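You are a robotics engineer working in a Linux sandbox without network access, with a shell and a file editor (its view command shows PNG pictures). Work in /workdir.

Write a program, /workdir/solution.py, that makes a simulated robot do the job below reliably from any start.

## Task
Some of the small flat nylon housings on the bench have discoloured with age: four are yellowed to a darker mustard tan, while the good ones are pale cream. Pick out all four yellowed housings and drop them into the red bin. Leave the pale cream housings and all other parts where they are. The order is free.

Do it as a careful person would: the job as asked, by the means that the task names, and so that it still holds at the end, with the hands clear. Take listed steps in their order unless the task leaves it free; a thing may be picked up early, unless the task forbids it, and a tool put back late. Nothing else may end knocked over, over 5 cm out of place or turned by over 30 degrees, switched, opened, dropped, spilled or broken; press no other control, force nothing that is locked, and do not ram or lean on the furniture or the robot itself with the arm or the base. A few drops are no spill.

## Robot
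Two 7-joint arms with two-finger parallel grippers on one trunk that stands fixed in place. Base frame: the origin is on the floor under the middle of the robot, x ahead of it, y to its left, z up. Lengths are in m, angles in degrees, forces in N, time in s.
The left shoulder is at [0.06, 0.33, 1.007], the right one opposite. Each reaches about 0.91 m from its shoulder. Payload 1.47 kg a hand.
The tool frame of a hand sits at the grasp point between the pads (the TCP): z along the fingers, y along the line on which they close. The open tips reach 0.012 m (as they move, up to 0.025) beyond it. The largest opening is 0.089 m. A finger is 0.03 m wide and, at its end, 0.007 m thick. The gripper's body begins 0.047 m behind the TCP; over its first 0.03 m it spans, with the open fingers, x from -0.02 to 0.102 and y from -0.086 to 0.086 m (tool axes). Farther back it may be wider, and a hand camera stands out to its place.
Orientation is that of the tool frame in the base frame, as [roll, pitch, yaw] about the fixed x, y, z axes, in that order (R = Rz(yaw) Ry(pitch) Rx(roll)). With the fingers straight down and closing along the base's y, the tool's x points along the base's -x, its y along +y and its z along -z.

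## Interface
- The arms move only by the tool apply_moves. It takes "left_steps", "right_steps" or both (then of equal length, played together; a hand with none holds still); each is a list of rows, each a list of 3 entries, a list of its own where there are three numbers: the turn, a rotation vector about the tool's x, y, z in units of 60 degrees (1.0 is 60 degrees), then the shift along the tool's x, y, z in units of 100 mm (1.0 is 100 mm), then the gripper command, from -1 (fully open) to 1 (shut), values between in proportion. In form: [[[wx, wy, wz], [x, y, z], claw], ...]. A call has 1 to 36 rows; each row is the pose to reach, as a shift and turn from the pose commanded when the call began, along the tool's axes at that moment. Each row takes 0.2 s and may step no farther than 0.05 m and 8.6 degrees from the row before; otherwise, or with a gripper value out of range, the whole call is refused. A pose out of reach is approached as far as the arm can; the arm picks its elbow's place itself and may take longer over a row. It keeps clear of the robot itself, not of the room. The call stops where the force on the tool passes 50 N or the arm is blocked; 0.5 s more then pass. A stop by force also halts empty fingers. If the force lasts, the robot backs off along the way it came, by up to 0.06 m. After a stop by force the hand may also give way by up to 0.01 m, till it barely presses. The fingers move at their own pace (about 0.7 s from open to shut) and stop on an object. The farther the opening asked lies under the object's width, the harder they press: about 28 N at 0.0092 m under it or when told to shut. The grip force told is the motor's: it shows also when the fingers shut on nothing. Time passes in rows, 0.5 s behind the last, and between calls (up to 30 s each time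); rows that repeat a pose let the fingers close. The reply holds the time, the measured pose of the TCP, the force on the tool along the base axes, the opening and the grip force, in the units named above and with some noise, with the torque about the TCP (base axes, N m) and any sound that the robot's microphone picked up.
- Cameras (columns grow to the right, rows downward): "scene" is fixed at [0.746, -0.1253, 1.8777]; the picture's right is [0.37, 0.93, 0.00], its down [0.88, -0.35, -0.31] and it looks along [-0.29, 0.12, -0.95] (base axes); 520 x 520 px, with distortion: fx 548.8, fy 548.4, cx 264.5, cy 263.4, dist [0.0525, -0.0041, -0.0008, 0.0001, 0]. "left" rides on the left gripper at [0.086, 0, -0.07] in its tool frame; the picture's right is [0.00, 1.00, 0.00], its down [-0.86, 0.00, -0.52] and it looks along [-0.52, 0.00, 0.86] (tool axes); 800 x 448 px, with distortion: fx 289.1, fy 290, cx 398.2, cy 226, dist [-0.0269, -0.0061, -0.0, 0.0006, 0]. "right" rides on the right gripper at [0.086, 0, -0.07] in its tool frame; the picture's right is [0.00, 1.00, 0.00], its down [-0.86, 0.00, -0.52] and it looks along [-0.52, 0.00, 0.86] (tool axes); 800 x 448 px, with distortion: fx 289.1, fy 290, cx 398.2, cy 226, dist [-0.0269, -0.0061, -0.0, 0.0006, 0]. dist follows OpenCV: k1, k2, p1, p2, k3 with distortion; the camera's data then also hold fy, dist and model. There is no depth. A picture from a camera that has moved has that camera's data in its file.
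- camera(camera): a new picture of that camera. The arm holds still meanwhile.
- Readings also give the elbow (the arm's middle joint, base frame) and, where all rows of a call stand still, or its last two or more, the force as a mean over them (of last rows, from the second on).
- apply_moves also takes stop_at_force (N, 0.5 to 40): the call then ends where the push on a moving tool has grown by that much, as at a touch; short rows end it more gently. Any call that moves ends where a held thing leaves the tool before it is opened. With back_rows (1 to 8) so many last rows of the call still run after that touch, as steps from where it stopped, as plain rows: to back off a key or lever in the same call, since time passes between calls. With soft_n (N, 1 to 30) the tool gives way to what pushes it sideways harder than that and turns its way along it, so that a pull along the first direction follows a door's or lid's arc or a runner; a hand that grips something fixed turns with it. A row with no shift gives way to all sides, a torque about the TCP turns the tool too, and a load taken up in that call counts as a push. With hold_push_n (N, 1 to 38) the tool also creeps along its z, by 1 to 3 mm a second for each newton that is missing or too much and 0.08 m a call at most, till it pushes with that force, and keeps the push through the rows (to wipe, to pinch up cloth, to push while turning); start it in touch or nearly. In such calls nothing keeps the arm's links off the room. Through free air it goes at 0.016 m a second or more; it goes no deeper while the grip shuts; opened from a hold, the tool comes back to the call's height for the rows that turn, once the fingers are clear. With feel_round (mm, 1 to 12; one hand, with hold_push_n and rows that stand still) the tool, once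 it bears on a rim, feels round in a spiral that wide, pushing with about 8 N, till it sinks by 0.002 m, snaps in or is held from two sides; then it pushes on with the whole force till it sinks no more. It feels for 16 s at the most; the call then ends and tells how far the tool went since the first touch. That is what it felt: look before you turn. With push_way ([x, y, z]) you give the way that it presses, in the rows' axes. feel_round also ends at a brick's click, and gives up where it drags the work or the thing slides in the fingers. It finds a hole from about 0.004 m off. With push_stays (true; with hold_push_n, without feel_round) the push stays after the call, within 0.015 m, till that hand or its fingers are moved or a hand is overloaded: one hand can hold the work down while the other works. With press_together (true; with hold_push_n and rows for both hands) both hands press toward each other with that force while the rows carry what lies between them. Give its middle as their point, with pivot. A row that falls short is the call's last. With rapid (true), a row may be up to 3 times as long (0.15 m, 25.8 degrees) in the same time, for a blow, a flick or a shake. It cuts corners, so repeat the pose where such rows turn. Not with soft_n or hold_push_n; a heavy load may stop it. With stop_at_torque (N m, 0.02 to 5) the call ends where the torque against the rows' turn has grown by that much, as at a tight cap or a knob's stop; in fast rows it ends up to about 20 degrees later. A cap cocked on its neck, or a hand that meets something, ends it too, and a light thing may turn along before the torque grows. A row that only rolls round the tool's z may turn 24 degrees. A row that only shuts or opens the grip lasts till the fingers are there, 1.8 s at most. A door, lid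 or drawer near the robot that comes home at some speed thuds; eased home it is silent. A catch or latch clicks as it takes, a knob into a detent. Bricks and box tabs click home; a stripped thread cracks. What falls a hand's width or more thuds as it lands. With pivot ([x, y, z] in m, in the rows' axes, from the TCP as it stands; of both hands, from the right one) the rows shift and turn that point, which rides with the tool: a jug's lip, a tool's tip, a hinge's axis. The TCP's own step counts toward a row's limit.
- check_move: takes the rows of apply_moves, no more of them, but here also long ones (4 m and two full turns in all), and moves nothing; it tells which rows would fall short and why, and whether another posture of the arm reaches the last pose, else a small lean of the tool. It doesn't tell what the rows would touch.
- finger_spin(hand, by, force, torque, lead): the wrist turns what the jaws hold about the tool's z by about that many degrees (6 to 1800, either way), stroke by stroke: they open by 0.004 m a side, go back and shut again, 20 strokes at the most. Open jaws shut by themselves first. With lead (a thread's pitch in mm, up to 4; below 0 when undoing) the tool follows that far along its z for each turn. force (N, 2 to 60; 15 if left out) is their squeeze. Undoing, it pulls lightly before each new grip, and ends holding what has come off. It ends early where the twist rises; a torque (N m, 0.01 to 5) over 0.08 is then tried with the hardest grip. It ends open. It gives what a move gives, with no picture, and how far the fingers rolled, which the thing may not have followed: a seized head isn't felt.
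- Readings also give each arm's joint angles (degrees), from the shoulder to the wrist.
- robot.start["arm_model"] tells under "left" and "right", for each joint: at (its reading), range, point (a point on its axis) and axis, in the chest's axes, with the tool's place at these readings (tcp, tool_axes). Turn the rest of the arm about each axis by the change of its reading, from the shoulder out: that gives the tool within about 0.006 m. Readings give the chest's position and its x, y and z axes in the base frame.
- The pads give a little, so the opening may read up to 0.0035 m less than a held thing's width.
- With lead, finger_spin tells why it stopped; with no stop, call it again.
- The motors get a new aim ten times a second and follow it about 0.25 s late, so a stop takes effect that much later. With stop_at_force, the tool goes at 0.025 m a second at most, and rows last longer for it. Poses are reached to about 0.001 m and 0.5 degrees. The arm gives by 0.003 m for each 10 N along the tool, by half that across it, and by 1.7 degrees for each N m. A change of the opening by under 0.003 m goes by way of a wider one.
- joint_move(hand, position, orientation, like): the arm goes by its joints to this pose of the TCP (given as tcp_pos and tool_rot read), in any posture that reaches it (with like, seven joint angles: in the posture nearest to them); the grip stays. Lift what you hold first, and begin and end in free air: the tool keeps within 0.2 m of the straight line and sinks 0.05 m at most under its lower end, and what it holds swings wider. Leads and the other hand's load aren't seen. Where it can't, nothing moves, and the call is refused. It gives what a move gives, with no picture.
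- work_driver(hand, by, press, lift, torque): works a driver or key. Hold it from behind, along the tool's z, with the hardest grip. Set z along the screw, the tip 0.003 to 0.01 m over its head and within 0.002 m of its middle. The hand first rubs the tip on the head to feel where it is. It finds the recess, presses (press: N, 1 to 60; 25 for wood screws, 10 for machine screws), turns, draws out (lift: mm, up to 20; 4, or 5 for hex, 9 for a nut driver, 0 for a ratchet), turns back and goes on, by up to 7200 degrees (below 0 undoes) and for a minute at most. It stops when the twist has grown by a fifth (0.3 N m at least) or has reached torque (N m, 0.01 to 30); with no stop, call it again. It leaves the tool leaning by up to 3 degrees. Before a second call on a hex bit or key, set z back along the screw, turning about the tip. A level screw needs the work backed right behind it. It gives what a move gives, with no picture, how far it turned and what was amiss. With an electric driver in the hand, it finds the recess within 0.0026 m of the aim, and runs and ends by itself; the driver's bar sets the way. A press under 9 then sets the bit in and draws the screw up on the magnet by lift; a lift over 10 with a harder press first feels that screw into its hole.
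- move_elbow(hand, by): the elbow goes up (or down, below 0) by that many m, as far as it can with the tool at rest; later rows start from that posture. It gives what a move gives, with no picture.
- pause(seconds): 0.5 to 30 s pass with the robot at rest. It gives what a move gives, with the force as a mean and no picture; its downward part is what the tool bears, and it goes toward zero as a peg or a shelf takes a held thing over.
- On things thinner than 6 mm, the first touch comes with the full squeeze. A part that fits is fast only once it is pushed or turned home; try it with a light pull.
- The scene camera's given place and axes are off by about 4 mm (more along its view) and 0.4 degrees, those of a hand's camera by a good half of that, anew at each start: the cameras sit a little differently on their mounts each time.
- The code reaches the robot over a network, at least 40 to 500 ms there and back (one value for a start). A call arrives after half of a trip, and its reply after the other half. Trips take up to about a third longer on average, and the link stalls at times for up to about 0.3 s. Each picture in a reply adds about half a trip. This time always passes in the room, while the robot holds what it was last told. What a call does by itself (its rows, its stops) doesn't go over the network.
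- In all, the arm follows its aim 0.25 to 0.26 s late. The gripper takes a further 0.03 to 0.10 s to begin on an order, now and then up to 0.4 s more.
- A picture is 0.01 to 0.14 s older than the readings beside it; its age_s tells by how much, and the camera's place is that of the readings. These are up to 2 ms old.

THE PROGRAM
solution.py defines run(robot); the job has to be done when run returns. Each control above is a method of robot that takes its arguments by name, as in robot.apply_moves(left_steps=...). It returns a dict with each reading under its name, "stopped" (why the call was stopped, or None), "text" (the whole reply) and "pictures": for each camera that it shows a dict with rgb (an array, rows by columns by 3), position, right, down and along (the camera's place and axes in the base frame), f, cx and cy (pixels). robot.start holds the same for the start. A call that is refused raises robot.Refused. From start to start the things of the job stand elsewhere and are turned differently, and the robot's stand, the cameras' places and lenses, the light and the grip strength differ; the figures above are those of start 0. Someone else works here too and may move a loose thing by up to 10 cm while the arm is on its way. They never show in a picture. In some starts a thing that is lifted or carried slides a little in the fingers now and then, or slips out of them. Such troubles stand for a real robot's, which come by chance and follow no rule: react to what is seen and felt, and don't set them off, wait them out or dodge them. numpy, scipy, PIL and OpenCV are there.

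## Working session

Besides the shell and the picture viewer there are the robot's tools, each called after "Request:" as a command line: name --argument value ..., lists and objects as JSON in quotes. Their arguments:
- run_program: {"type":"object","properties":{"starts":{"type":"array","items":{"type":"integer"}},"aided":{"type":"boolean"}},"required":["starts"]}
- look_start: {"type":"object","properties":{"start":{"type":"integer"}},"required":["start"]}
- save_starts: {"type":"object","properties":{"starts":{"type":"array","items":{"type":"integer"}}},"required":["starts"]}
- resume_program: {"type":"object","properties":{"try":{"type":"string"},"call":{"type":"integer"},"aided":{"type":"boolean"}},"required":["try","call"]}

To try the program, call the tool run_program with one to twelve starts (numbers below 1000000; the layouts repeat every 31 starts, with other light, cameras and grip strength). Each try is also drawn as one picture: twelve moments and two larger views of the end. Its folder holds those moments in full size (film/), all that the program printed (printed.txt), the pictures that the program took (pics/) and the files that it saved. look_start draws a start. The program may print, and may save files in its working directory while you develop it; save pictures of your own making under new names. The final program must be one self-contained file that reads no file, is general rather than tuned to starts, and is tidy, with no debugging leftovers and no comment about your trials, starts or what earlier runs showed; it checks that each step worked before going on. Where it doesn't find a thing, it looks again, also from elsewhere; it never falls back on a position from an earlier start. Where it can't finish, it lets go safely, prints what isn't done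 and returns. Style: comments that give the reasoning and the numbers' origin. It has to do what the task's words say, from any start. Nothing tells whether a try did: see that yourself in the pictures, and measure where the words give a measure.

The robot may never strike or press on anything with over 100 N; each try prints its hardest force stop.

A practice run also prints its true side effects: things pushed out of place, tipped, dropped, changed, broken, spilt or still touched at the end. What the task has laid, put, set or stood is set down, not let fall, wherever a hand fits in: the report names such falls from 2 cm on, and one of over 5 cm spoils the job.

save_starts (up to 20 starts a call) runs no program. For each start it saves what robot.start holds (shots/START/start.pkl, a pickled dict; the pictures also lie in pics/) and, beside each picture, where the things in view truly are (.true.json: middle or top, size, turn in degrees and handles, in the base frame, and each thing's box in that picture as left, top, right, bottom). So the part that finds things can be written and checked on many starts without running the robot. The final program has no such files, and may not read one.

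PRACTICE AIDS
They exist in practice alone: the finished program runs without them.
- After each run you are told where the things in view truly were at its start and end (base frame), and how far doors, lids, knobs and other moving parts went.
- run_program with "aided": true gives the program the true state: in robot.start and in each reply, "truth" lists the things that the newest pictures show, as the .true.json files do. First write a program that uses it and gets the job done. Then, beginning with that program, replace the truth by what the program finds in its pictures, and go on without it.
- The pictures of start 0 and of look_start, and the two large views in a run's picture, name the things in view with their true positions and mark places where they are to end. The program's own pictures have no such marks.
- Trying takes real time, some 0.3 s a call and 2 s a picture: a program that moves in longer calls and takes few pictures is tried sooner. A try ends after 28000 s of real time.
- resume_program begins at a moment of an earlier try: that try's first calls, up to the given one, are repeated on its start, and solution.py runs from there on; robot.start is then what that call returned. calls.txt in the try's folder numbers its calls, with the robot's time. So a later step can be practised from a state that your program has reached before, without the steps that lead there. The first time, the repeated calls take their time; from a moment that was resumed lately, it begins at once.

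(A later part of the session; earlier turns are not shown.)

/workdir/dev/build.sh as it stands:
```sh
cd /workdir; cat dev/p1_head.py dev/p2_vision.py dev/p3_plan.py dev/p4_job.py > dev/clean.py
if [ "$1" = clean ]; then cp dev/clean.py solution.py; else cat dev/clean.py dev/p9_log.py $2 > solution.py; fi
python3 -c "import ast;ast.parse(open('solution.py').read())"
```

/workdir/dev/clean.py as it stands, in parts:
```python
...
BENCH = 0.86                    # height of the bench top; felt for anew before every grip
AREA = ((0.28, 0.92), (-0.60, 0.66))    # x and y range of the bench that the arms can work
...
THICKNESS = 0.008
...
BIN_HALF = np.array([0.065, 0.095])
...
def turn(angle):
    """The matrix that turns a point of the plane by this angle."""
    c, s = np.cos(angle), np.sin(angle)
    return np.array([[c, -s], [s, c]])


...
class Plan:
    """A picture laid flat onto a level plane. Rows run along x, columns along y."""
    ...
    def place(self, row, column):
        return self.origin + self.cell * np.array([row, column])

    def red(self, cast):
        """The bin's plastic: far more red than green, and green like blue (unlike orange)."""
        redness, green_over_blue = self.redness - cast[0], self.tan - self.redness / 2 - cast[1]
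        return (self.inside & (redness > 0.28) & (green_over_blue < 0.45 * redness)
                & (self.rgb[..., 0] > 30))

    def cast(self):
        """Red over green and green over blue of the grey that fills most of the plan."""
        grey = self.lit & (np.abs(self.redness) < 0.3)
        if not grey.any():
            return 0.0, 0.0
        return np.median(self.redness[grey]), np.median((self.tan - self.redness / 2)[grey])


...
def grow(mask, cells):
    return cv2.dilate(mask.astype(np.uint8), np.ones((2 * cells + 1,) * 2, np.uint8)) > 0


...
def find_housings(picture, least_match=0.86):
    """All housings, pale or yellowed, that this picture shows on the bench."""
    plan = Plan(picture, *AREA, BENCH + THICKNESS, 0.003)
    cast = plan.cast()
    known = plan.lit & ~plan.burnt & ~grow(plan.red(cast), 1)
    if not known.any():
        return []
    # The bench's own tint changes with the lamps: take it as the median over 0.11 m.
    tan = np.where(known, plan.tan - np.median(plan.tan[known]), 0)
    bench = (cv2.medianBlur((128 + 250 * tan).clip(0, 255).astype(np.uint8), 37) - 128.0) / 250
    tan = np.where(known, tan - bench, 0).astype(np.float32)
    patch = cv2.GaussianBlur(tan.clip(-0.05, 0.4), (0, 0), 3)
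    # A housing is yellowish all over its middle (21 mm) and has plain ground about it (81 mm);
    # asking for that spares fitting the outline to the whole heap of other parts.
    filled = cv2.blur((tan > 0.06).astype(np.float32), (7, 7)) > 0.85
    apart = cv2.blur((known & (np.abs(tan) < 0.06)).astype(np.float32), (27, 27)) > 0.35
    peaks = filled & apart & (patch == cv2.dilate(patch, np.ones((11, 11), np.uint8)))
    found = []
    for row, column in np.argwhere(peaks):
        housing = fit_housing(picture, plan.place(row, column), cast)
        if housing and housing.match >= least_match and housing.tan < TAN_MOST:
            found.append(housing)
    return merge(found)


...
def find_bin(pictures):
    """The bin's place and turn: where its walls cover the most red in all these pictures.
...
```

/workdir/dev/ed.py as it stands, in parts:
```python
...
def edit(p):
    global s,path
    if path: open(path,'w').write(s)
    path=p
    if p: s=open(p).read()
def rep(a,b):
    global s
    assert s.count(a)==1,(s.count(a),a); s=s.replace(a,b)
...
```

```bash
cd /workdir && cat dev/hook_edge.py; echo ------; cat dev/hook_pale.py; echo -----; cat dev/p9_log.py | head -80; ls runs | tail -5
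```

```text
_first = Job.first_look
def _hook(self):
    _first(self); arms = self.arms
    # stand one on its edge
    h = min(self.yellowed(), key=lambda h: h.xy[1] + 2 * (distance(h.xy, self.bin.xy) < .22) + 2 * (h.xy[0] > .6))
    hand = "right" if h.xy[1] < .1 else "left"
    arms.travel(hand, Pose.tilted((*h.xy, TRAVEL), bearing(hand, h.xy))); h = self.inspect(hand, h) or h
    heading = min((h.yaw + np.pi / 2 + k * np.pi for k in (0, 1)), key=lambda a: abs(wrap(a - bearing(hand, h.xy))))
    tilt, op = np.radians(-24), .058
    pose = Pose.tilted((*h.xy, BENCH), heading, tilt)
    low = pose.axes @ (.015, 0, tip_length(op)); g = pose.axes @ (.011, 0, tip_length(op))
    pose = pose.moved(-np.append(g[:2], low[2])); arms.opening[hand] = op
    if in_reach(hand, pose.drawn_back(TRAVEL)) and arms.travel(hand, pose.drawn_back(TRAVEL)) and self.take(Grasp(hand, pose, op, 0), h, False):
        self.forget(h)
        p = Pose.tilted((h.xy[0] + .02, h.xy[1], TRAVEL), bearing(hand, h.xy) * .5, np.radians(66))
        arms.travel(hand, p); arms.move(hand, p.moved((0, 0, BENCH - TRAVEL)), feeling=True)
        arms.grip(hand, .06); arms.move(hand, arms.pose(hand).moved(-.06 * arms.pose(hand).axes[:, 2])); arms.move(hand, arms.pose(hand).moved((0, 0, .1)))
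        arms.grip(hand, FULL_OPENING); arms.travel(hand, Pose.tilted((*h.xy, TRAVEL + .02), bearing(hand, h.xy)))
        o = self.robot.camera(camera=hand)
        _log("HOOK edge", [t["centre"] for t in o["truth"] if "yellowed" in t["name"] and distance(t["centre"][:2], h.xy) < .08])
Job.first_look = _hook
_deliver = Job.deliver
_count = [0]
def _hook2(self, hand):
    _count[0] += 1
    if _count[0] in (1, 3):
        a = self.bin.yaw * 7 + _count[0]
        self.bin = Bin(self.bin.xy + (.04 if _count[0] == 1 else .09) * turn(a)[0], self.bin.yaw + .2)
        _log("HOOK bin", _fmt(self.bin))
    _deliver(self, hand)
Job.deliver = _hook2
------

_deliver = Job.deliver
_count = [0]
def _hook(self, hand):
    _count[0] += 1
    if _count[0] in (1, 3, 5):
        rng = np.random.default_rng(int(self.bin.xy[0] * 1e4) + _count[0])
        arms = self.arms
        pale = [h for h in self.housings if h.tan < .24 and h.xy[0] < .7 and distance(h.xy, self.bin.xy) > .2 and all(distance(h.xy, y.xy) > .07 for y in self.yellowed())]
        for h in rng.permutation(len(pale)):
            xy = pale[h].xy + rng.uniform(.008, .03) * turn(rng.uniform(0, 6.3))[0]
            pose = Pose.tilted((*xy, TRAVEL), bearing(hand, xy) + rng.uniform(-1, 1))
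            if in_reach(hand, pose):
                arms.travel(hand, pose); arms.move(hand, pose.drawn_back(BENCH + .024 + .02))
                arms.grip(hand, .06); arms.rise(hand); arms.opening[hand] = 0
                _log("HOOK on", _fmt(pale[h]), "at", xy.round(3))
                arms.grip(hand, 0)
                break
    _deliver(self, hand)
Job.deliver = _hook
-----


# ======== development logging only
import sys as _sys, pickle as _pickle
_run = run
def _fmt(v):
    if isinstance(v, Housing): return f"H({v.xy[0]:.3f},{v.xy[1]:.3f} {np.degrees(v.yaw):.0f} tan{v.tan:.2f} m{v.match:.2f})"
    if isinstance(v, Bin): return f"Bin({v.xy[0]:.3f},{v.xy[1]:.3f} {np.degrees(v.yaw):.0f})"
    if isinstance(v, Pose): return f"P({v.position.round(3)} h{np.degrees(wrap(v.heading)):.0f} t{np.degrees(v.lean @ turn(v.heading)[:,0]):.0f})"
    if isinstance(v, (list, tuple)): return "[" + " ".join(_fmt(x) for x in v) + "]"
    if isinstance(v, np.ndarray): return str(v.round(3))
    if isinstance(v, float): return f"{v:.3f}"
    return str(v)
def _wrapf(name):
    f = globals()[name]
    def g(*a, **k):
        r = f(*a, **k); _log(name, _fmt(r)); return r
    globals()[name] = g
_lines = []
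def _log(*a): _lines.append(" ".join(str(x) for x in a))
for _n in ("find_housings", "find_bin", "plan_grasp", "plan_drop", "count_in_bin", "bin_moved", "find_fallen"): _wrapf(_n)
class _Rob:
    def __init__(s, r): s.r = r; s.start = r.start; s.Refused = r.Refused; s.n = 0; s.shots = []; s.last = r.start
    def camera(s, camera):
        o = s.r.camera(camera=camera); s.n += 1
        p = dict(o["pictures"][camera]); p["rgb"] = cv2.imencode(".png", p["rgb"])[1]
        s.shots.append(dict(n=s.n, cam=camera, pic=p, truth=o.get("truth"), by=_sys._getframe(2).f_code.co_name, state={k: v for k, v in s.last.items() if k not in ("pictures", "truth", "text")}))
        _log(s.n, "camera", camera, s.shots[-1]["by"], f"#{len(s.shots)-1}"); return o
    def apply_moves(s, **k):
        o = s.last = s.r.apply_moves(**k); s.n += 1
        h = "left" if "left_steps" in k else "right"
        f = _sys._getframe(2); names = []
        while f and len(names) < 4: names.append(f.f_code.co_name); f = f.f_back
        extra = [l for l in o["text"].split("\n") if any(w in l.lower() for w in ("sound", "thud", "short", "heard", "click"))]
        _log(s.n, f"t{o['time']}", "/".join(names[::-1]), h, len(k[h + "_steps"]), _fmt(Pose.from_reading(o[h + "_tcp_pos"], o[h + "_tool_rot"])), "w", o[h + "_grip_width"], "q7", o[h + "_joint angles"][-1], "ez", o[h + "_elbow"][2], (o["stopped"] or "")[:90], extra or "")
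        return o
    def joint_move(s, **k):
        was = s.last[k["hand"] + "_joint angles"]
        try: o = s.last = s.r.joint_move(**k); s.n += 1
        except s.Refused as e: _log("JM refused", k["hand"], was); raise
        _log(s.n, "JM", k["hand"], was, o[k["hand"] + "_joint angles"], o["stopped"]); return o
    def __getattr__(s, n): return getattr(s.r, n)
def run(robot):
    r = _Rob(robot)
    try: _run(r)
    finally:
        open("log.txt", "w").write("\n".join(_lines) + "\n"); _pickle.dump(r.shots, open("shots.pkl", "wb"))
_fa = fit_awry
def fit_awry(p, xy):
    r = _fa(p, xy); _log("fit_awry", _fmt(sorted(r, key=lambda h: -h.match)[:2])); return r
015_start124
015_start125
015_start126
015_start127
015_start128
```

```bash
cd /workdir && cp solution.py dev/clean_backup_1.py && sh dev/build.sh x dev/hook_pale.py && echo built
```

```text
built
```

Request:
run_program --starts '[10,14,24]' --aided true

```text
start 10: the program ran to its end; ended at 191 s after 121 calls; force stops 0; side effects: none; picture: runs/016_start10/film.png
truly, at the start (base frame, m): yellowed nylon housing middle [0.401, -0.042, 0.864], turned -161.0 degrees; red scrap bin middle [0.506, -0.224, 0.9], turned -44.0 degrees; yellowed nylon housing middle [0.458, 0.162, 0.864], turned -158.0 degrees; yellowed nylon housing middle [0.54, 0.227, 0.864], turned -17.0 degrees; yellowed nylon housing middle [0.631, 0.27, 0.864], turned 113.0 degrees; pale nylon housing middle [0.484, 0.04, 0.864], turned -90.0 degrees; pale nylon housing middle [0.583, -0.06, 0.864], turned -90.0 degrees; pale nylon housing middle [0.584, 0.15, 0.864], turned -90.0 degrees; tubular connector middle [0.755, -0.027, 0.865], turned -160.0 degrees; tubular connector middle [0.757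, 0.028, 0.865], turned -24.0 degrees; tubular connector middle [0.771, 0.023, 0.873], turned -82.0 degrees; tubular connector middle [0.777, -0.07, 0.865], turned -172.0 degrees; tubular connector middle [0.783, -0.018, 0.865], turned -134.0 degrees; screw bag middle [0.761, 0.077, 0.867]; tubular connector middle [0.783, 0.021, 0.865], turned -100.0 degrees; tubular connector middle [0.796, -0.004, 0.873], turned -121.0 degrees
truly, at the end (base frame, m): yellowed nylon housing middle [0.506, -0.263, 0.872], turned 107.0 degrees; red scrap bin middle [0.506, -0.224, 0.9], turned -44.0 degrees; yellowed nylon housing middle [0.488, -0.232, 0.868], turned -163.0 degrees; yellowed nylon housing middle [0.533, -0.224, 0.868], turned 48.0 degrees; yellowed nylon housing middle [0.508, -0.187, 0.868], turned 46.0 degrees; nail brush middle [0.49, -0.43, 0.877], turned -10.0 degrees; parts tray middle [0.53, -0.6, 0.875], turned -90.0 degrees; degreaser spray bottle trigger middle [0.655, -0.72, 1.04], turned to -0.0 degrees (shut 0.0, open 20.0); sponge middle [0.65, -0.42, 0.876]; degreaser spray bottle middle [0.66, -0.75, 0.972], turned -80.0 degrees
truly, parts that move: kitchen scale tare button slides from 0 (shut) to 2 (open) mm: -0 at the start, -0 to -0 on the way, -0 at the end; degreaser spray bottle trigger turns from 0 (shut) to 20 (open) degrees: -0 at the start, -0 to -0 on the way, -0 at the end; tester power switch turns from -25 (shut) to 25 (open) degrees: -25 at the start, -25 to -25 on the way, -25 at the end; tester range dial turns from -80 (shut) to 80 (open) degrees: -80 at the start, -80 to -80 on the way, -80 at the end
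Done: 4 yellowed housings went into the bin, 4 can be told apart there, and none is seen on the bench.

start 14: the program ran to its end; ended at 255 s after 143 calls; force stops 0; side effects: none; picture: runs/016_start14/film.png
truly, at the start (base frame, m): yellowed nylon housing middle [0.649, 0.04, 0.864], turned -157.0 degrees; red scrap bin middle [0.551, -0.229, 0.9], turned -133.0 degrees; yellowed nylon housing middle [0.569, 0.192, 0.864], turned -91.0 degrees; yellowed nylon housing middle [0.536, 0.421, 0.864], turned -120.0 degrees; yellowed nylon housing middle [0.503, 0.316, 0.864], turned -146.0 degrees; pale nylon housing middle [0.534, 0.04, 0.864], turned -90.0 degrees; pale nylon housing middle [0.633, -0.06, 0.864], turned -90.0 degrees; pale nylon housing middle [0.634, 0.15, 0.864], turned -90.0 degrees
truly, at the end (base frame, m): yellowed nylon housing middle [0.585, -0.222, 0.868], turned 149.0 degrees; red scrap bin middle [0.551, -0.229, 0.9], turned -133.0 degrees; yellowed nylon housing middle [0.543, -0.194, 0.868], turned -133.0 degrees; yellowed nylon housing middle [0.549, -0.256, 0.872], turned -57.0 degrees; yellowed nylon housing middle [0.513, -0.239, 0.868], turned 173.0 degrees; nail brush middle [0.54, -0.43, 0.877], turned -10.0 degrees; parts tray middle [0.58, -0.6, 0.875], turned -90.0 degrees; sponge middle [0.7, -0.42, 0.876]
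truly, parts that move: kitchen scale tare button slides from 0 (shut) to 2 (open) mm: -0 at the start, -0 to -0 on the way, -0 at the end; degreaser spray bottle trigger turns from 0 (shut) to 20 (open) degrees: -0 at the start, -0 to -0 on the way, -0 at the end; tester power switch turns from -25 (shut) to 25 (open) degrees: -25 at the start, -25 to -25 on the way, -25 at the end; tester range dial turns from -80 (shut) to 80 (open) degrees: -80 at the start, -80 to -80 on the way, -80 at the end; coil test key slides from 0 (shut) to 4 (open) mm: -0 at the start, -0 to -0 on the way, -0 at the end
Done: 4 yellowed housings went into the bin, 4 can be told apart there, and none is seen on the bench.

start 24: the program ran to its end; ended at 318 s after 183 calls; force stops 0; side effects: none; picture: runs/016_start24/film.png
truly, at the start (base frame, m): yellowed nylon housing middle [0.524, 0.207, 0.864], turned 154.0 degrees; red scrap bin middle [0.592, -0.192, 0.9], turned -169.0 degrees; yellowed nylon housing middle [0.491, 0.017, 0.864], turned 89.0 degrees; yellowed nylon housing middle [0.441, 0.345, 0.864], turned -166.0 degrees; yellowed nylon housing middle [0.455, 0.228, 0.864], turned -140.0 degrees; pale nylon housing middle [0.484, 0.09, 0.864], turned -90.0 degrees
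truly, at the end (base frame, m): yellowed nylon housing middle [0.597, -0.135, 0.868], turned -126.0 degrees; red scrap bin middle [0.592, -0.192, 0.9], turned -169.0 degrees; yellowed nylon housing middle [0.622, -0.16, 0.873], turned 29.0 degrees; yellowed nylon housing middle [0.568, -0.168, 0.868], turned -89.0 degrees; yellowed nylon housing middle [0.617, -0.209, 0.868], turned -105.0 degrees; parts tray middle [0.53, -0.55, 0.875], turned -90.0 degrees; nail brush middle [0.49, -0.38, 0.877], turned -10.0 degrees; sponge middle [0.65, -0.37, 0.876]; green pass bin middle [0.53, -0.83, 0.9], turned -90.0 degrees
truly, parts that move: degreaser spray bottle trigger turns from 0 (shut) to 20 (open) degrees: -0 at the start, -0 to -0 on the way, -0 at the end; kitchen scale tare button slides from 0 (shut) to 2 (open) mm: -0 at the start, -0 to -0 on the way, -0 at the end; tester power switch turns from -25 (shut) to 25 (open) degrees: -25 at the start, -25 to -25 on the way, -25 at the end; tester range dial turns from -80 (shut) to 80 (open) degrees: -80 at the start, -80 to -80 on the way, -80 at the end; coil test key slides from 0 (shut) to 4 (open) mm: -0 at the start, -0 to -0 on the way, -0 at the end
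Done: 4 yellowed housings went into the bin, 4 can be told apart there, and none is seen on the bench.
```

```bash
cd /workdir && for s in 10 14 24; do echo == $s; grep -n -E "HOOK|fit_awry|find_fallen" runs/016_start$s/log.txt | cut -c1-200; done; python3 dev/events.py runs/016_start10 runs/016_start14 runs/016_start24 2>&1 | tail -30
```

```text
== 10
29:HOOK on H(0.482,0.042 272 tan0.22 m0.97) at [0.462 0.058]
93:HOOK on H(0.485,0.040 272 tan0.22 m0.00) at [0.494 0.039]
== 14
29:HOOK on H(0.536,0.041 272 tan0.20 m0.89) at [0.531 0.015]
89:HOOK on H(0.536,0.041 272 tan0.20 m0.00) at [0.511 0.033]
149:HOOK on H(0.536,0.041 272 tan0.20 m0.00) at [0.556 0.049]
164:find_fallen [[0.503 0.026] [0.565 0.042]]
169:fit_awry [H(0.508,0.030 173 tan0.32 m0.50)]
173:fit_awry [H(0.511,0.026 151 tan0.34 m0.50)]
== 24
29:HOOK on H(0.481,0.087 272 tan0.21 m0.00) at [0.488 0.079]
99:HOOK on H(0.485,0.092 272 tan0.22 m0.97) at [0.493 0.081]
153:HOOK on H(0.486,0.091 268 tan0.21 m0.97) at [0.482 0.109]
Traceback (most recent call last):
  File "/workdir/dev/events.py", line 3, in <module>
    L=open(f'/workdir/runs/{run}/log.txt').read().split('\n'); ev=[]
      ~~~~^^^^^^^^^^^^^^^^^^^^^^^^^^^^^^^^
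FileNotFoundError: [Errno 2] No such file or directory: '/workdir/runs/runs/016_start10/log.txt'
```

```bash
cd /workdir && python3 dev/events.py 016_start10 016_start14 016_start24 2>&1 | tail -30; sed -n 149,215p runs/016_start14/log.txt | cut -c1-190; sh dev/build.sh x dev/hook_edge.py
```

```text
start10 Jl i rT.882 w36 
   [on H(.482,.042 272) at [.462 .058]] C0 | i rT.882 w36 C1 | i i lT.882 w36 
   [on H(.485,.040 272) at [.494 .039]] C1 | i lT.882 w36 C2 | i w39 C3 | i w36 C4 |
start14 Jl Jr i lT.882 w36 
   [on H(.536,.041 272) at [.531 .015]] C0 | i lT.882 w36 C1 | i w38 
   [on H(.536,.041 272) at [.511 .033]] C1 | i lT.882 w36 C2 | i lT.882 w36 
   [on H(.536,.041 272) at [.556 .049]] C2 | Jl F[[.503 .026] [.565 .042]] i A[H(.508,.030 173 tan.32 m.50)] i A[H(.511,.026 151 tan.34 m.50)] i w39 C3 | i w36 C4 | Jr
start24 Jl Jr i rT.882 w36 
   [on H(.481,.087 272) at [.488 .079]] C0 | i w36 SLIP@34(0.609,-0.163,0.99) C0 | i w0 w65 i rT.883 w39 
   [on H(.485,.092 272) at [.493 .081]] C0 | i w36 SLIP@77(0.609,-0.163,0.991) C0 | i lT.881 w39 SLIP@92(0.482,0.109,0.91) 
   [on H(.486,.091 268) at [.482 .109]] C0 | i lT.882 w36 C1 | i w0 w60 i i rT.881 w41 SLIP@141(0.61,-0.162,0.99) C2 | i rT.88 w47 C3 | i lT.882 w36 C4 |
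HOOK on H(0.536,0.041 272 tan0.20 m0.00) at [0.556 0.049]
93 t171.5 run/work/_hook/grip left 5 P([0.556 0.049 0.991] h-4 t0) w 0.0001 q7 20.6 ez 1.2631  
plan_drop [P([ 0.548 -0.249  0.968] h-67 t20) 3]
94 t174.8 deliver/travel/arrive/move left 11 P([ 0.549 -0.249  0.988] h-67 t20) w 0.0001 q7 -21.9 ez 1.1558  
95 t177.1 work/_hook/deliver/grip left 5 P([ 0.549 -0.249  0.988] h-67 t20) w 0.0887 q7 -21.8 ez 1.1558  
96 t178.7 look_into_bin/travel/arrive/move left 4 P([ 0.512 -0.183  1.01 ] h-49 t20) w 0.0887 q7 -5.1 ez 1.2452  
97 camera left look_into_bin #24
find_bin Bin(0.551,-0.228 228)
count_in_bin 2
find_housings [H(0.637,0.147 268 tan0.18 m0.96) H(0.637,-0.060 268 tan0.13 m0.92)]
98 t183.9 overview/clear_hands/park/move left 19 P([0.338 0.528 1.108] h35 t0) w 0.0887 q7 25.0 ez 1.2589  
99 JM left [24.5, -38.6, -40.0, 117.4, -23.6, 93.6, 25.0] [-20.8, -26.6, -11.0, 118.7, -4.8, 87.3, 4.8] None
100 camera scene overview #25
find_housings [H(0.631,0.147 272 tan0.20 m0.99) H(0.900,-0.044 312 tan0.22 m0.99) H(0.876,0.001 152 tan0.20 m0.99) H(0.631,-0.063 268 tan0.16 m0.98) H(0.563,0.042 264 tan0.37 m0.89)]
find_bin Bin(0.543,-0.232 225)
find_fallen [[0.503 0.026] [0.565 0.042]]
plan_grasp [right P([0.503 0.026 0.88 ] h12 t0) 0.063 [right 3]]
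101 t191.4 pick/travel/arrive/move right 15 P([0.503 0.026 0.99 ] h12 t-0) w 0.0889 q7 3.3 ez 1.2248  
102 camera right inspect #26
find_housings [H(0.566,0.046 264 tan0.36 m0.88)]
fit_awry [H(0.508,0.030 173 tan0.32 m0.50)]
103 t193.4 pick/inspect/arrive/move right 3 P([ 0.527 -0.083  1.001] h12 t-0) w 0.0889 q7 -7.3 ez 1.2511  
104 camera right inspect #27
find_housings []
fit_awry [H(0.511,0.026 151 tan0.34 m0.50)]
105 t196.2 pick/inspect/arrive/move right 6 P([0.4   0.071 1.   ] h12 t0) w 0.0889 q7 12.9 ez 1.2424  
106 camera right inspect #28
find_housings [H(0.503,0.029 184 tan0.37 m0.97)]
107 camera scene bin_stands #29
bin_moved False
bin_moved False
plan_grasp [right P([0.503 0.029 0.881] h4 t0) 0.059 [right 1]]
108 t198.4 pick/travel/arrive/move right 3 P([0.504 0.031 0.99 ] h4 t-0) w 0.0598 q7 10.5 ez 1.2166  
109 t203.3 work/pick/take/move right 21 P([0.503 0.028 0.889] h4 t-0) w 0.0598 q7 6.4 ez 1.1925  
110 t204.2 work/pick/take/move right 1 P([0.503 0.03  0.894] h4 t-0) w 0.0598 q7 6.8 ez 1.1956  
111 camera right take #30
find_housings []
112 t206.5 work/pick/take/grip right 5 P([0.503 0.03  0.894] h4 t0) w 0.0393 q7 6.5 ez 1.1975  
113 t207.8 pick/take/rise/move right 3 P([0.502 0.029 0.99 ] h4 t0) w 0.0393 q7 10.1 ez 1.2197  
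plan_drop [P([ 0.574 -0.233  0.929] h23 t0) 1]
114 t210.0 deliver/travel/arrive/move right 7 P([ 0.573 -0.231  0.991] h22 t-0) w 0.0393 q7 -33.0 ez 1.2576  
115 camera right deliver #31
116 camera scene bin_stands #32
bin_moved False
bin_moved False
117 t214.0 work/_hook/deliver/move right 13 P([ 0.574 -0.236  0.929] h23 t0) w 0.0386 q7 -36.5 ez 1.2439  
118 t215.9 work/_hook/deliver/grip right 5 P([ 0.574 -0.236  0.929] h23 t0) w 0.05 q7 -36.5 ez 1.2439  
119 t217.2 work/_hook/deliver/move right 2 P([ 0.573 -0.232  0.99 ] h22 t-0) w 0.05 q7 -33.1 ez 1.2563  
120 t219.3 work/_hook/deliver/grip right 5 P([ 0.573 -0.232  0.99 ] h22 t-0) w 0.0888 q7 -33.1 ez 1.2563  
121 t220.7 look_into_bin/travel/arrive/move right 3 P([ 0.49  -0.253  1.01 ] h22 t20) w 0.0888 q7 -45.1 ez 1.2601  
122 camera right look_into_bin #33
find_bin Bin(0.549,-0.225 227)
count_in_bin 3
find_housings []
plan_grasp [right P([0.566 0.046 0.882] h-6 t0) 0.056 [right 0]]
123 t223.8 pick/travel/arrive/move right 8 P([0.566 0.046 0.99 ] h-6 t-0) w 0.0888 q7 20.9 ez 1.1801  
124 camera right inspect #34
find_housings [H(0.634,-0.058 268 tan0.18 m0.98) H(0.634,0.150 272 tan0.19 m0.97) H(0.565,0.046 264 tan0.38 m0.91)]
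125 camera scene bin_stands #35
bin_moved False
bin_moved False
plan_grasp [right P([0.565 0.046 0.882] h-6 t0) 0.056 [right 0]]
126 t226.0 pick/travel/arrive/move right 1 P([0.565 0.046 0.991] h-6 t0) w 0.056 q7 21.1 ez 1.1802  
127 t230.9 work/pick/take/move right 21 P([0.564 0.046 0.89 ] h-6 t0) w 0.056 q7 16.5 ez 1.1567  
128 t231.8 work/pick/take/move right 1 P([0.565 0.046 0.894] h-6 t0) w 0.056 q7 17.1 ez 1.1557  
129 camera right take #36
find_housings [H(0.634,0.149 272 tan0.19 m0.96) H(0.633,-0.059 268 tan0.17 m0.93) H(0.563,0.046 264 tan0.37 m0.88)]
```

Request:
run_program --starts '[19,26,28]' --aided true

```text
start 19: the program ran to its end; ended at 182 s after 111 calls; force stops 0; side effects: none; picture: runs/017_start19/film.png
truly, at the start (base frame, m): yellowed nylon housing middle [0.661, -0.049, 0.864], turned 4.0 degrees; red scrap bin middle [0.52, -0.15, 0.9], turned -78.0 degrees; yellowed nylon housing middle [0.644, 0.221, 0.864], turned -77.0 degrees; yellowed nylon housing middle [0.566, 0.46, 0.864], turned 152.0 degrees; yellowed nylon housing middle [0.567, 0.361, 0.864], turned 153.0 degrees; parts tray middle [0.53, -0.55, 0.875], turned -90.0 degrees; nail brush middle [0.49, -0.38, 0.877], turned -10.0 degrees; degreaser spray bottle middle [0.66, -0.7, 0.972], turned -80.0 degrees; sponge middle [0.65, -0.37, 0.876]; pale nylon housing middle [0.484, 0.09, 0.864], turned -90.0 degrees; coil test key middle [0.772, -0.498, 0.924], slid to -0.0 (shut 0.0, open 0.004); lamp test key middle [0.772, -0.544, 0.924], slid to -0.0 (shut 0.0, open 0.004); tester range dial middle [0.766, -0.418, 0.929], turned to -80.0 degrees (shut -80.0, open 80.0); green pass bin middle [0.53, -0.83, 0.9], turned -90.0 degrees
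truly, at the end (base frame, m): yellowed nylon housing middle [0.489, -0.136, 0.868], turned -51.0 degrees; red scrap bin middle [0.52, -0.15, 0.9], turned -78.0 degrees; yellowed nylon housing middle [0.536, -0.125, 0.868], turned -150.0 degrees; yellowed nylon housing middle [0.499, -0.173, 0.872], turned 14.0 degrees; yellowed nylon housing middle [0.541, -0.161, 0.873], turned 28.0 degrees; parts tray middle [0.53, -0.55, 0.875], turned -90.0 degrees; nail brush middle [0.49, -0.38, 0.877], turned -10.0 degrees; degreaser spray bottle trigger middle [0.655, -0.67, 1.04], turned to -0.0 degrees (shut 0.0, open 20.0); degreaser spray bottle middle [0.66, -0.7, 0.972], turned -80.0 degrees; sponge middle [0.65, -0.37, 0.876]; green pass bin middle [0.53, -0.83, 0.9], turned -90.0 degrees
truly, parts that move: coil test key slides from 0 (shut) to 4 (open) mm: -0 at the start, -0 to -0 on the way, -0 at the end; lamp test key slides from 0 (shut) to 4 (open) mm: -0 at the start, -0 to -0 on the way, -0 at the end; tester range dial turns from -80 (shut) to 80 (open) degrees: -80 at the start, -80 to -80 on the way, -80 at the end; kitchen scale tare button slides from 0 (shut) to 2 (open) mm: -0 at the start, -0 to -0 on the way, -0 at the end; tester power switch turns from -25 (shut) to 25 (open) degrees: -25 at the start, -25 to -25 on the way, -25 at the end; degreaser spray bottle trigger turns from 0 (shut) to 20 (open) degrees: -0 at the start, -0 to -0 on the way, -0 at the end
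Done: 4 yellowed housings went into the bin, 4 can be told apart there, and none is seen on the bench.

start 26: the program ran to its end; ended at 272 s after 130 calls; force stops 0; side effects: none; picture: runs/017_start26/film.png
truly, at the start (base frame, m): yellowed nylon housing middle [0.708, -0.103, 0.864], turned 62.0 degrees; red scrap bin middle [0.514, -0.259, 0.9], turned -89.0 degrees; yellowed nylon housing middle [0.646, 0.0, 0.864], turned 52.0 degrees; yellowed nylon housing middle [0.564, 0.395, 0.864], turned 41.0 degrees; yellowed nylon housing middle [0.467, 0.15, 0.864], turned 84.0 degrees; pale nylon housing middle [0.534, 0.04, 0.864], turned -90.0 degrees; pale nylon housing middle [0.633, -0.06, 0.864], turned -90.0 degrees
truly, at the end (base frame, m): yellowed nylon housing middle [0.489, -0.238, 0.868], turned 21.0 degrees; red scrap bin middle [0.514, -0.259, 0.9], turned -89.0 degrees; yellowed nylon housing middle [0.534, -0.246, 0.868], turned 69.0 degrees; yellowed nylon housing middle [0.534, -0.285, 0.872], turned 29.0 degrees; yellowed nylon housing middle [0.472, -0.275, 0.883], turned 25.0 degrees; nail brush middle [0.54, -0.43, 0.877], turned -10.0 degrees; parts tray middle [0.58, -0.6, 0.875], turned -90.0 degrees; degreaser spray bottle trigger middle [0.705, -0.72, 1.04], turned to -0.0 degrees (shut 0.0, open 20.0); sponge middle [0.7, -0.42, 0.876]
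truly, parts that move: kitchen scale tare button slides from 0 (shut) to 2 (open) mm: -0 at the start, -0 to -0 on the way, -0 at the end; degreaser spray bottle trigger turns from 0 (shut) to 20 (open) degrees: -0 at the start, -0 to -0 on the way, -0 at the end; tester power switch turns from -25 (shut) to 25 (open) degrees: -25 at the start, -25 to -25 on the way, -25 at the end; tester range dial turns from -80 (shut) to 80 (open) degrees: -80 at the start, -80 to -80 on the way, -80 at the end; coil test key slides from 0 (shut) to 4 (open) mm: -0 at the start, -0 to -0 on the way, -0 at the end; lamp test key slides from 0 (shut) to 4 (open) mm: -0 at the start, -0 to -0 on the way, -0 at the end
Done: 4 yellowed housings went into the bin, 4 can be told apart there, and none is seen on the bench.

start 28: the program ran to its end; ended at 262 s after 128 calls; force stops 0; side effects: none; picture: runs/017_start28/film.png
truly, at the start (base frame, m): yellowed nylon housing middle [0.682, -0.167, 0.864], turned 118.0 degrees; red scrap bin middle [0.555, -0.251, 0.9], turned -7.0 degrees; yellowed nylon housing middle [0.462, -0.016, 0.864], turned 120.0 degrees; yellowed nylon housing middle [0.568, 0.462, 0.864], turned 57.0 degrees; yellowed nylon housing middle [0.703, 0.132, 0.864], turned -174.0 degrees; pale nylon housing middle [0.534, 0.04, 0.864], turned -90.0 degrees; pale nylon housing middle [0.634, -0.06, 0.864], turned -90.0 degrees
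truly, at the end (base frame, m): yellowed nylon housing middle [0.532, -0.276, 0.868], turned 102.0 degrees; red scrap bin middle [0.555, -0.251, 0.9], turned -7.0 degrees; yellowed nylon housing middle [0.505, -0.01, 0.879], turned 109.0 degrees; yellowed nylon housing middle [0.531, -0.225, 0.868], turned 111.0 degrees; yellowed nylon housing middle [0.568, -0.283, 0.873], turned -116.0 degrees; nail brush middle [0.54, -0.43, 0.877], turned -10.0 degrees; parts tray middle [0.58, -0.6, 0.875], turned -90.0 degrees; kitchen scale tare button middle [0.514, 0.845, 0.879], slid to -0.0 (shut 0.0, open 0.002); sponge middle [0.7, -0.42, 0.876]
truly, parts that move: kitchen scale tare button slides from 0 (shut) to 2 (open) mm: -0 at the start, -0 to -0 on the way, -0 at the end; degreaser spray bottle trigger turns from 0 (shut) to 20 (open) degrees: -0 at the start, -0 to -0 on the way, -0 at the end; tester power switch turns from -25 (shut) to 25 (open) degrees: -25 at the start, -25 to -25 on the way, -25 at the end; tester range dial turns from -80 (shut) to 80 (open) degrees: -80 at the start, -80 to -80 on the way, -80 at the end; coil test key slides from 0 (shut) to 4 (open) mm: -0 at the start, -0 to -0 on the way, -0 at the end; front contact leaf slides from 0 (shut) to 7 (open) mm: -0 at the start, -0 to -0 on the way, -0 at the end; lamp test key slides from 0 (shut) to 4 (open) mm: -0 at the start, -0 to -0 on the way, -0 at the end; rear contact leaf slides from 0 (shut) to 7 (open) mm: -0 at the start, -0 to -0 on the way, -0 at the end
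Not done: 3 of 4 yellowed housings went into the bin. Still seen on the bench: none.
```

```bash
cd /workdir && python3 dev/events.py 017_start19 017_start26 017_start28 2>&1 | tail -30; grep -n -E "HOOK|fit_awry|find_fallen|camera" runs/017_start28/log.txt | cut -c1-200 | tail -60
```

```text
start19 Jl i lT.893 i rT.881 w39 
   [bin Bin(.496,-.115 295)] BINMOVED C1 | i lT.882 w36 C2 | i i i i i lT.882 w36 
   [bin Bin(.609,-.132 294)] BINMOVED C3 | i lT.882 w36 C4 |
start26 Jl Jr i lT.886 w36 STOP@16:_hook:0.884:touch q7=-175.6@21 
   [edge [[.509, .142, .879]]] Jl i rT.884 w0 w56 i i rT.882 w36 
   [bin Bin(.477,-.276 283)] BINMOVED C1 | i rT.883 w39 C2 | i i i i i i rT.882 w36 
   [bin Bin(.512,-.167 -77)] BINMOVED C3 | i lT.882 w36 C4 |
start28 Jl Jr i rT.886 w36 STOP@16:_hook:0.884:touch 
   [edge [[.505, -.01, .879]]] i rT.882 w36 
   [bin Bin(.593,-.258 5)] BINMOVED C1 | i lT.884 w36 C2 | i lT.882 w36 
   [bin Bin(.492,-.320 6)] BINMOVED C3 | F[] C3 | S S S S F[] C3 | S S S S F[] C3 | S S S S F[]
7:5 camera scene first_look #0
11:7 camera right inspect #1
13:8 camera scene bin_stands #2
19:12 camera right take #3
30:22 camera right work #4
31:HOOK edge [[0.505, -0.01, 0.879]]
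34:24 camera right inspect #5
36:25 camera scene bin_stands #6
43:29 camera right take #7
47:HOOK bin Bin(0.593,-0.258 5)
50:33 camera right deliver #8
51:34 camera scene bin_stands #9
55:36 camera right look_into_bin #10
65:43 camera right look_into_bin #11
72:46 camera left inspect #12
74:47 camera scene bin_stands #13
81:51 camera left take #14
87:55 camera left deliver #15
88:56 camera scene bin_stands #16
96:62 camera left look_into_bin #17
103:65 camera left inspect #18
105:66 camera scene bin_stands #19
112:70 camera left take #20
116:HOOK bin Bin(0.492,-0.320 6)
120:75 camera left deliver #21
121:76 camera scene bin_stands #22
125:78 camera left look_into_bin #23
135:85 camera left look_into_bin #24
140:87 camera scene overview #25
143:find_fallen []
145:89 camera right look_into_bin #26
150:91 camera right search #27
153:93 camera right search #28
157:96 camera left search #29
161:99 camera left search #30
164:101 camera scene overview #31
167:find_fallen []
169:103 camera right look_into_bin #32
175:106 camera right search #33
178:108 camera right search #34
182:111 camera left search #35
185:113 camera left search #36
188:115 camera scene overview #37
191:find_fallen []
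193:117 camera right look_into_bin #38
198:119 camera right search #39
201:121 camera right search #40
205:124 camera left search #41
208:126 camera left search #42
211:128 camera scene overview #43
214:find_fallen []
```

```bash
cd /workdir && cat dev/show.py; python3 dev/show.py 017_start28:0,25,28,34
```

```text
import sys,pickle,cv2,numpy as np
ims=[]
for a in sys.argv[1:]:
    run,ids=a.split(':'); S=pickle.load(open(f'runs/{run}/shots.pkl','rb'))
    for i in ids.split(','):
        s=S[int(i)]; im=cv2.imdecode(s['pic']['rgb'],1)[...,::-1]
        c=np.zeros((291,520,3),np.uint8); k=min(520/im.shape[1],291/im.shape[0]); im=cv2.resize(im,None,fx=k,fy=k,interpolation=cv2.INTER_AREA); c[:im.shape[0],:im.shape[1]]=im[:291,:520]
        cv2.putText(c,f"{run[4:]} #{i} {s['by']}",(4,14),0,.5,(0,255,255),1); ims.append(c)
while len(ims)%3: ims.append(ims[0]*0)
cv2.imwrite('dev/a.png',np.vstack([np.hstack(ims[k:k+3]) for k in range(0,len(ims),3)]))
```

View /workdir/dev/a.png

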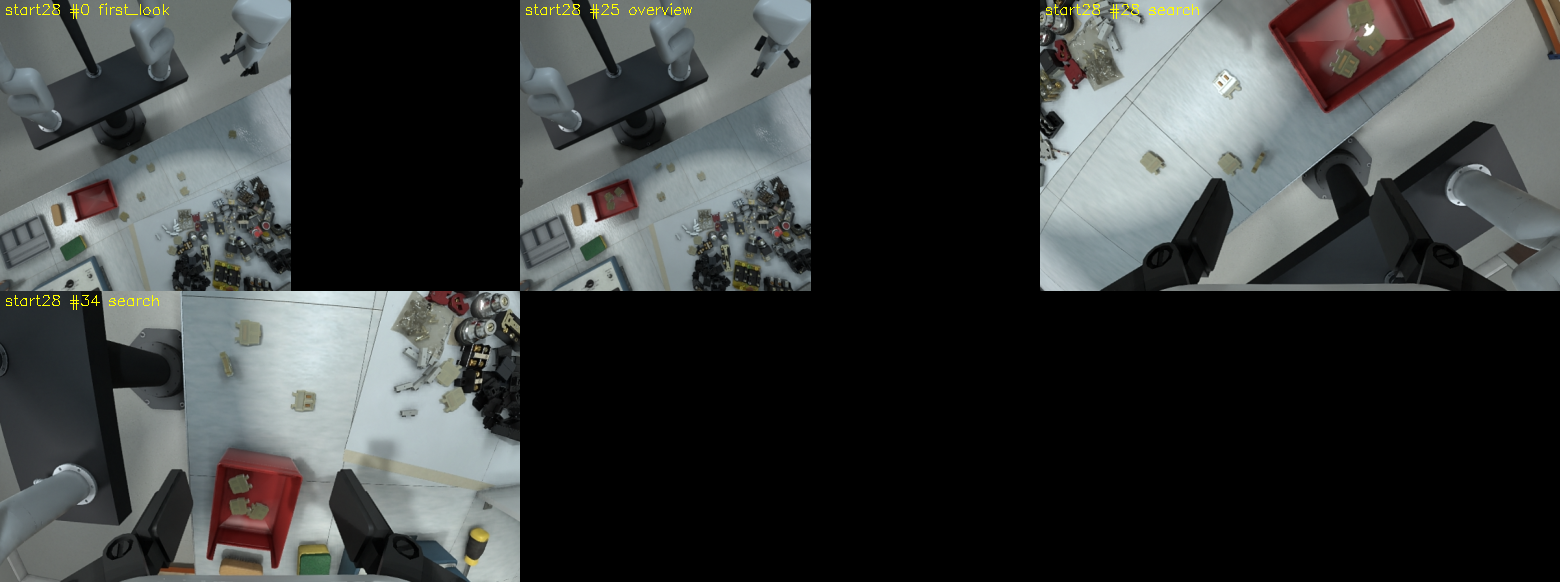

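```bash
cd /workdir && cat > dev/t20.py <<'E'
import pickle,sys,glob,os
exec(open('dev/clean.py').read())
def load(s):
    p=dict(s['pic']); p['rgb']=cv2.imdecode(p['rgb'],1); return p
S=pickle.load(open('runs/017_start28/shots.pkl','rb'))
a=load(S[0])
for i in (25,31,37):
    b=load(S[i])
    now,then=(Plan(p,*AREA,BENCH+THICKNESS,.003) for p in (b,a))
    known = now.lit & then.lit & ~grow(now.red(now.cast()), 1)
    tan, before = (cv2.GaussianBlur(np.where(known, p.tan - np.median(p.tan[known]), 0), (0, 0), 1) for p in (now, then))
    r,c=((np.array([.505,-.01])-now.origin)/.003).round().astype(int)
    if i==25:
        np.set_printoptions(linewidth=200)
        print((100*tan[r-10:r+6,c-10:c+11]).round().astype(int)); print((100*before[r-10:r+6,c-10:c+11]).round().astype(int))
    d=cv2.GaussianBlur(tan-before,(0,0),1.5)
    print(d[r-10:r+10,c-10:c+10].max(), np.sort(d.ravel())[[-1,-10,-50,-100,-300]])
E
python3 dev/t20.py
```

```text
[[-7 -6 -6 -6 -6 -6 -7 -7 -7 -7 -7 -7 -7 -7 -7 -7 -7 -7 -7 -7 -7]
 [-6 -6 -6 -6 -6 -6 -6 -7 -6 -7 -7 -7 -7 -7 -7 -7 -7 -7 -7 -7 -7]
 [-6 -6 -6 -6 -6 -6 -6 -6 -6 -6 -6 -7 -7 -7 -7 -7 -6 -7 -7 -7 -7]
 [-6 -6 -6 -6 -6 -6 -6 -6 -6 -6 -6 -6 -7 -7 -6 -6 -6 -6 -6 -7 -7]
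 [-7 -7 -6 -6 -6 -6 -6 -6 -6 -6 -6 -6 -6 -6 -5 -5 -5 -5 -6 -7 -7]
 [-7 -7 -6 -6 -6 -6 -6 -6 -6 -5 -5 -5 -4 -3 -2 -2 -2 -4 -5 -6 -7]
 [-7 -6 -6 -6 -6 -6 -5 -5 -4 -3 -2 -1  1  3  4  4  2 -1 -4 -6 -7]
 [-6 -6 -6 -6 -5 -5 -3 -1  0  2  4  6  9 11 12 11  7  1 -3 -6 -7]
 [-6 -6 -5 -5 -4 -2  1  5  8 10 12 14 16 17 17 14  8  2 -3 -6 -7]
 [-6 -5 -5 -4 -3  1  7 12 16 18 19 20 20 18 16 11  6  0 -4 -6 -7]
 [-6 -6 -5 -4 -2  3 10 17 20 21 20 19 17 14 10  6  1 -3 -5 -7 -7]
 [-6 -6 -6 -5 -3  2  9 15 17 17 15 12  9  7  3  0 -3 -5 -6 -7 -7]
 [-6 -6 -6 -5 -4  0  4  9 10  9  7  5  2  0 -1 -3 -5 -5 -6 -6 -6]
 [-6 -6 -6 -5 -5 -3  0  2  3  2  1 -1 -2 -3 -4 -5 -5 -5 -5 -5 -5]
 [-6 -5 -5 -5 -5 -4 -3 -2 -2 -2 -3 -3 -4 -4 -5 -5 -5 -5 -5 -5 -5]
 [-5 -5 -5 -5 -5 -4 -4 -4 -4 -4 -4 -4 -4 -4 -4 -4 -5 -5 -4 -4 -4]]
[[-6 -5 -4 -1  5 11 17 21 22 19 14  8  3  1  0 -2 -4 -6 -7 -7 -7]
 [-6 -6 -4 -3  1  5 10 14 15 13  8  2 -2 -3 -4 -5 -6 -6 -7 -7 -7]
 [-7 -6 -5 -4 -2  0  4  7  8  7  4 -1 -4 -6 -6 -6 -7 -7 -7 -7 -7]
 [-7 -6 -6 -5 -5 -3 -1  1  2  2  0 -3 -6 -6 -7 -7 -7 -7 -7 -7 -7]
 [-7 -6 -6 -6 -6 -5 -4 -3 -2 -3 -4 -6 -7 -7 -7 -7 -7 -7 -7 -7 -7]
 [-6 -6 -6 -6 -7 -6 -6 -5 -5 -5 -6 -7 -7 -7 -7 -7 -7 -7 -7 -7 -7]
 [-6 -6 -6 -6 -7 -7 -6 -6 -6 -7 -7 -7 -7 -7 -7 -7 -7 -7 -7 -7 -7]
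 [-6 -6 -6 -6 -6 -7 -7 -6 -6 -7 -7 -7 -7 -7 -7 -7 -7 -7 -7 -7 -8]
 [-6 -6 -6 -6 -6 -6 -7 -6 -6 -7 -7 -7 -7 -7 -7 -7 -7 -7 -7 -8 -8]
 [-7 -6 -6 -6 -6 -6 -7 -6 -6 -7 -7 -7 -7 -7 -7 -7 -7 -7 -7 -7 -8]
 [-7 -6 -6 -6 -6 -7 -7 -7 -7 -7 -7 -7 -7 -7 -7 -7 -7 -7 -7 -7 -7]
 [-7 -6 -6 -6 -6 -6 -7 -7 -7 -6 -6 -6 -7 -7 -7 -7 -7 -6 -6 -6 -7]
 [-7 -6 -6 -6 -6 -6 -6 -7 -7 -6 -6 -6 -6 -6 -6 -6 -6 -6 -6 -6 -6]
 [-6 -6 -6 -6 -6 -6 -6 -6 -6 -6 -6 -5 -5 -5 -6 -6 -6 -6 -6 -5 -5]
 [-6 -6 -6 -6 -5 -5 -5 -5 -5 -5 -5 -5 -5 -5 -5 -5 -5 -5 -5 -5 -5]
 [-5 -5 -5 -5 -5 -5 -5 -5 -4 -4 -4 -4 -4 -4 -4 -4 -5 -5 -5 -4 -4]]
0.20664163 [0.20664163 0.18948044 0.10716697 0.04717038 0.00988151]
0.20777075 [0.20777075 0.18893251 0.10847469 0.04637211 0.010502  ]
0.20936227 [0.20936227 0.19059388 0.10869687 0.04635137 0.01010678]
```

```bash
cd /workdir && cat dev/ed.py && python3 - <<'E'
exec(open('dev/ed.py').read())
edit('dev/p2_vision.py')
rep('''    def cast(self):
''','''    def tan_over_bench(self, known):
        """For cells of 3 mm. The bench's own tint changes with the lamps, so it is taken as the
        median over 0.11 m."""
        tan = np.where(known, self.tan - np.median(self.tan[known]), 0)
        bench = (cv2.medianBlur((128 + 250 * tan).clip(0, 255).astype(np.uint8), 37) - 128.0) / 250
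        return np.where(known, tan - bench, 0).astype(np.float32)

    def cast(self):
''')
rep('''    # The bench's own tint changes with the lamps: take it as the median over 0.11 m.
    tan = np.where(known, plan.tan - np.median(plan.tan[known]), 0)
    bench = (cv2.medianBlur((128 + 250 * tan).clip(0, 255).astype(np.uint8), 37) - 128.0) / 250
    tan = np.where(known, tan - bench, 0).astype(np.float32)
''','''    tan = plan.tan_over_bench(known)
''')
rep('''    tan, before = (cv2.GaussianBlur(np.where(known, p.tan - np.median(p.tan[known]), 0), (0, 0), 1)
                   for p in (now, then))
''','''    tan, before = (cv2.GaussianBlur(p.tan_over_bench(known), (0, 0), 1) for p in (now, then))
''')
edit(None)
E
sh dev/build.sh
cat > dev/t21.py <<'E'
import pickle,sys,glob,os
exec(open('dev/clean.py').read())
def load(s):
    p=dict(s['pic']); p['rgb']=cv2.imdecode(p['rgb'],1); return p
def areas(picture, earlier, bin_, t1, t2):
    now, then = (Plan(p, *AREA, BENCH + THICKNESS, 0.003) for p in (picture, earlier))
    known = now.lit & then.lit & ~grow(now.red(now.cast()), 1)
    tan, before = (cv2.GaussianBlur(p.tan_over_bench(known), (0, 0), 1) for p in (now, then))
    new = (tan - before > t1) & (tan > t2)
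    _, _, stats, centres = cv2.connectedComponentsWithStats(new.astype(np.uint8))
    out=[(now.place(row, column),area*9) for (column, row), area in zip(centres[1:], stats[1:, cv2.CC_STAT_AREA]) if area>3]
    return [(xy.round(3).tolist(),int(a)) for xy,a in out if (np.abs((xy - bin_.xy) @ turn(bin_.yaw)) > BIN_HALF).any()]
for f in sorted(glob.glob('runs/*/shots.pkl')):
    S=pickle.load(open(f,'rb'))
    fl=[s for s in S if s.get('by')=='first_look' and s['cam']=='scene']
    if not fl: continue
    a=load(fl[0])
    for i,s in enumerate(S):
        if s.get('by')=='overview':
            b=load(s); bin_=find_bin([b])
            if bin_ is None: continue
            r=areas(b,a,bin_,.1,.18); r2=areas(b,a,bin_,.1,.14)
            tr=[np.round(t['centre'],3).tolist() for t in (s['truth'] or []) if 'yellowed' in t['name'] and (np.abs((np.array(t['centre'][:2])-bin_.xy)@turn(bin_.yaw))>BIN_HALF).any()]
            if r or r2 or tr: print(f[5:-10],i,r,'|',r2,'T',tr)
E
python3 dev/t21.py
```

```text
s=None; path=None
def edit(p):
    global s,path
    if path: open(path,'w').write(s)
    path=p
    if p: s=open(p).read()
def rep(a,b):
    global s
    assert s.count(a)==1,(s.count(a),a); s=s.replace(a,b)
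def between(a,b): i=s.index(a); return s[i:s.index(b,i)]Traceback (most recent call last):
  File "/workdir/dev/t21.py", line 15, in <module>
    fl=[s for s in S if s.get('by')=='first_look' and s['cam']=='scene']
                        ^^^^^
AttributeError: 'tuple' object has no attribute 'get'
```

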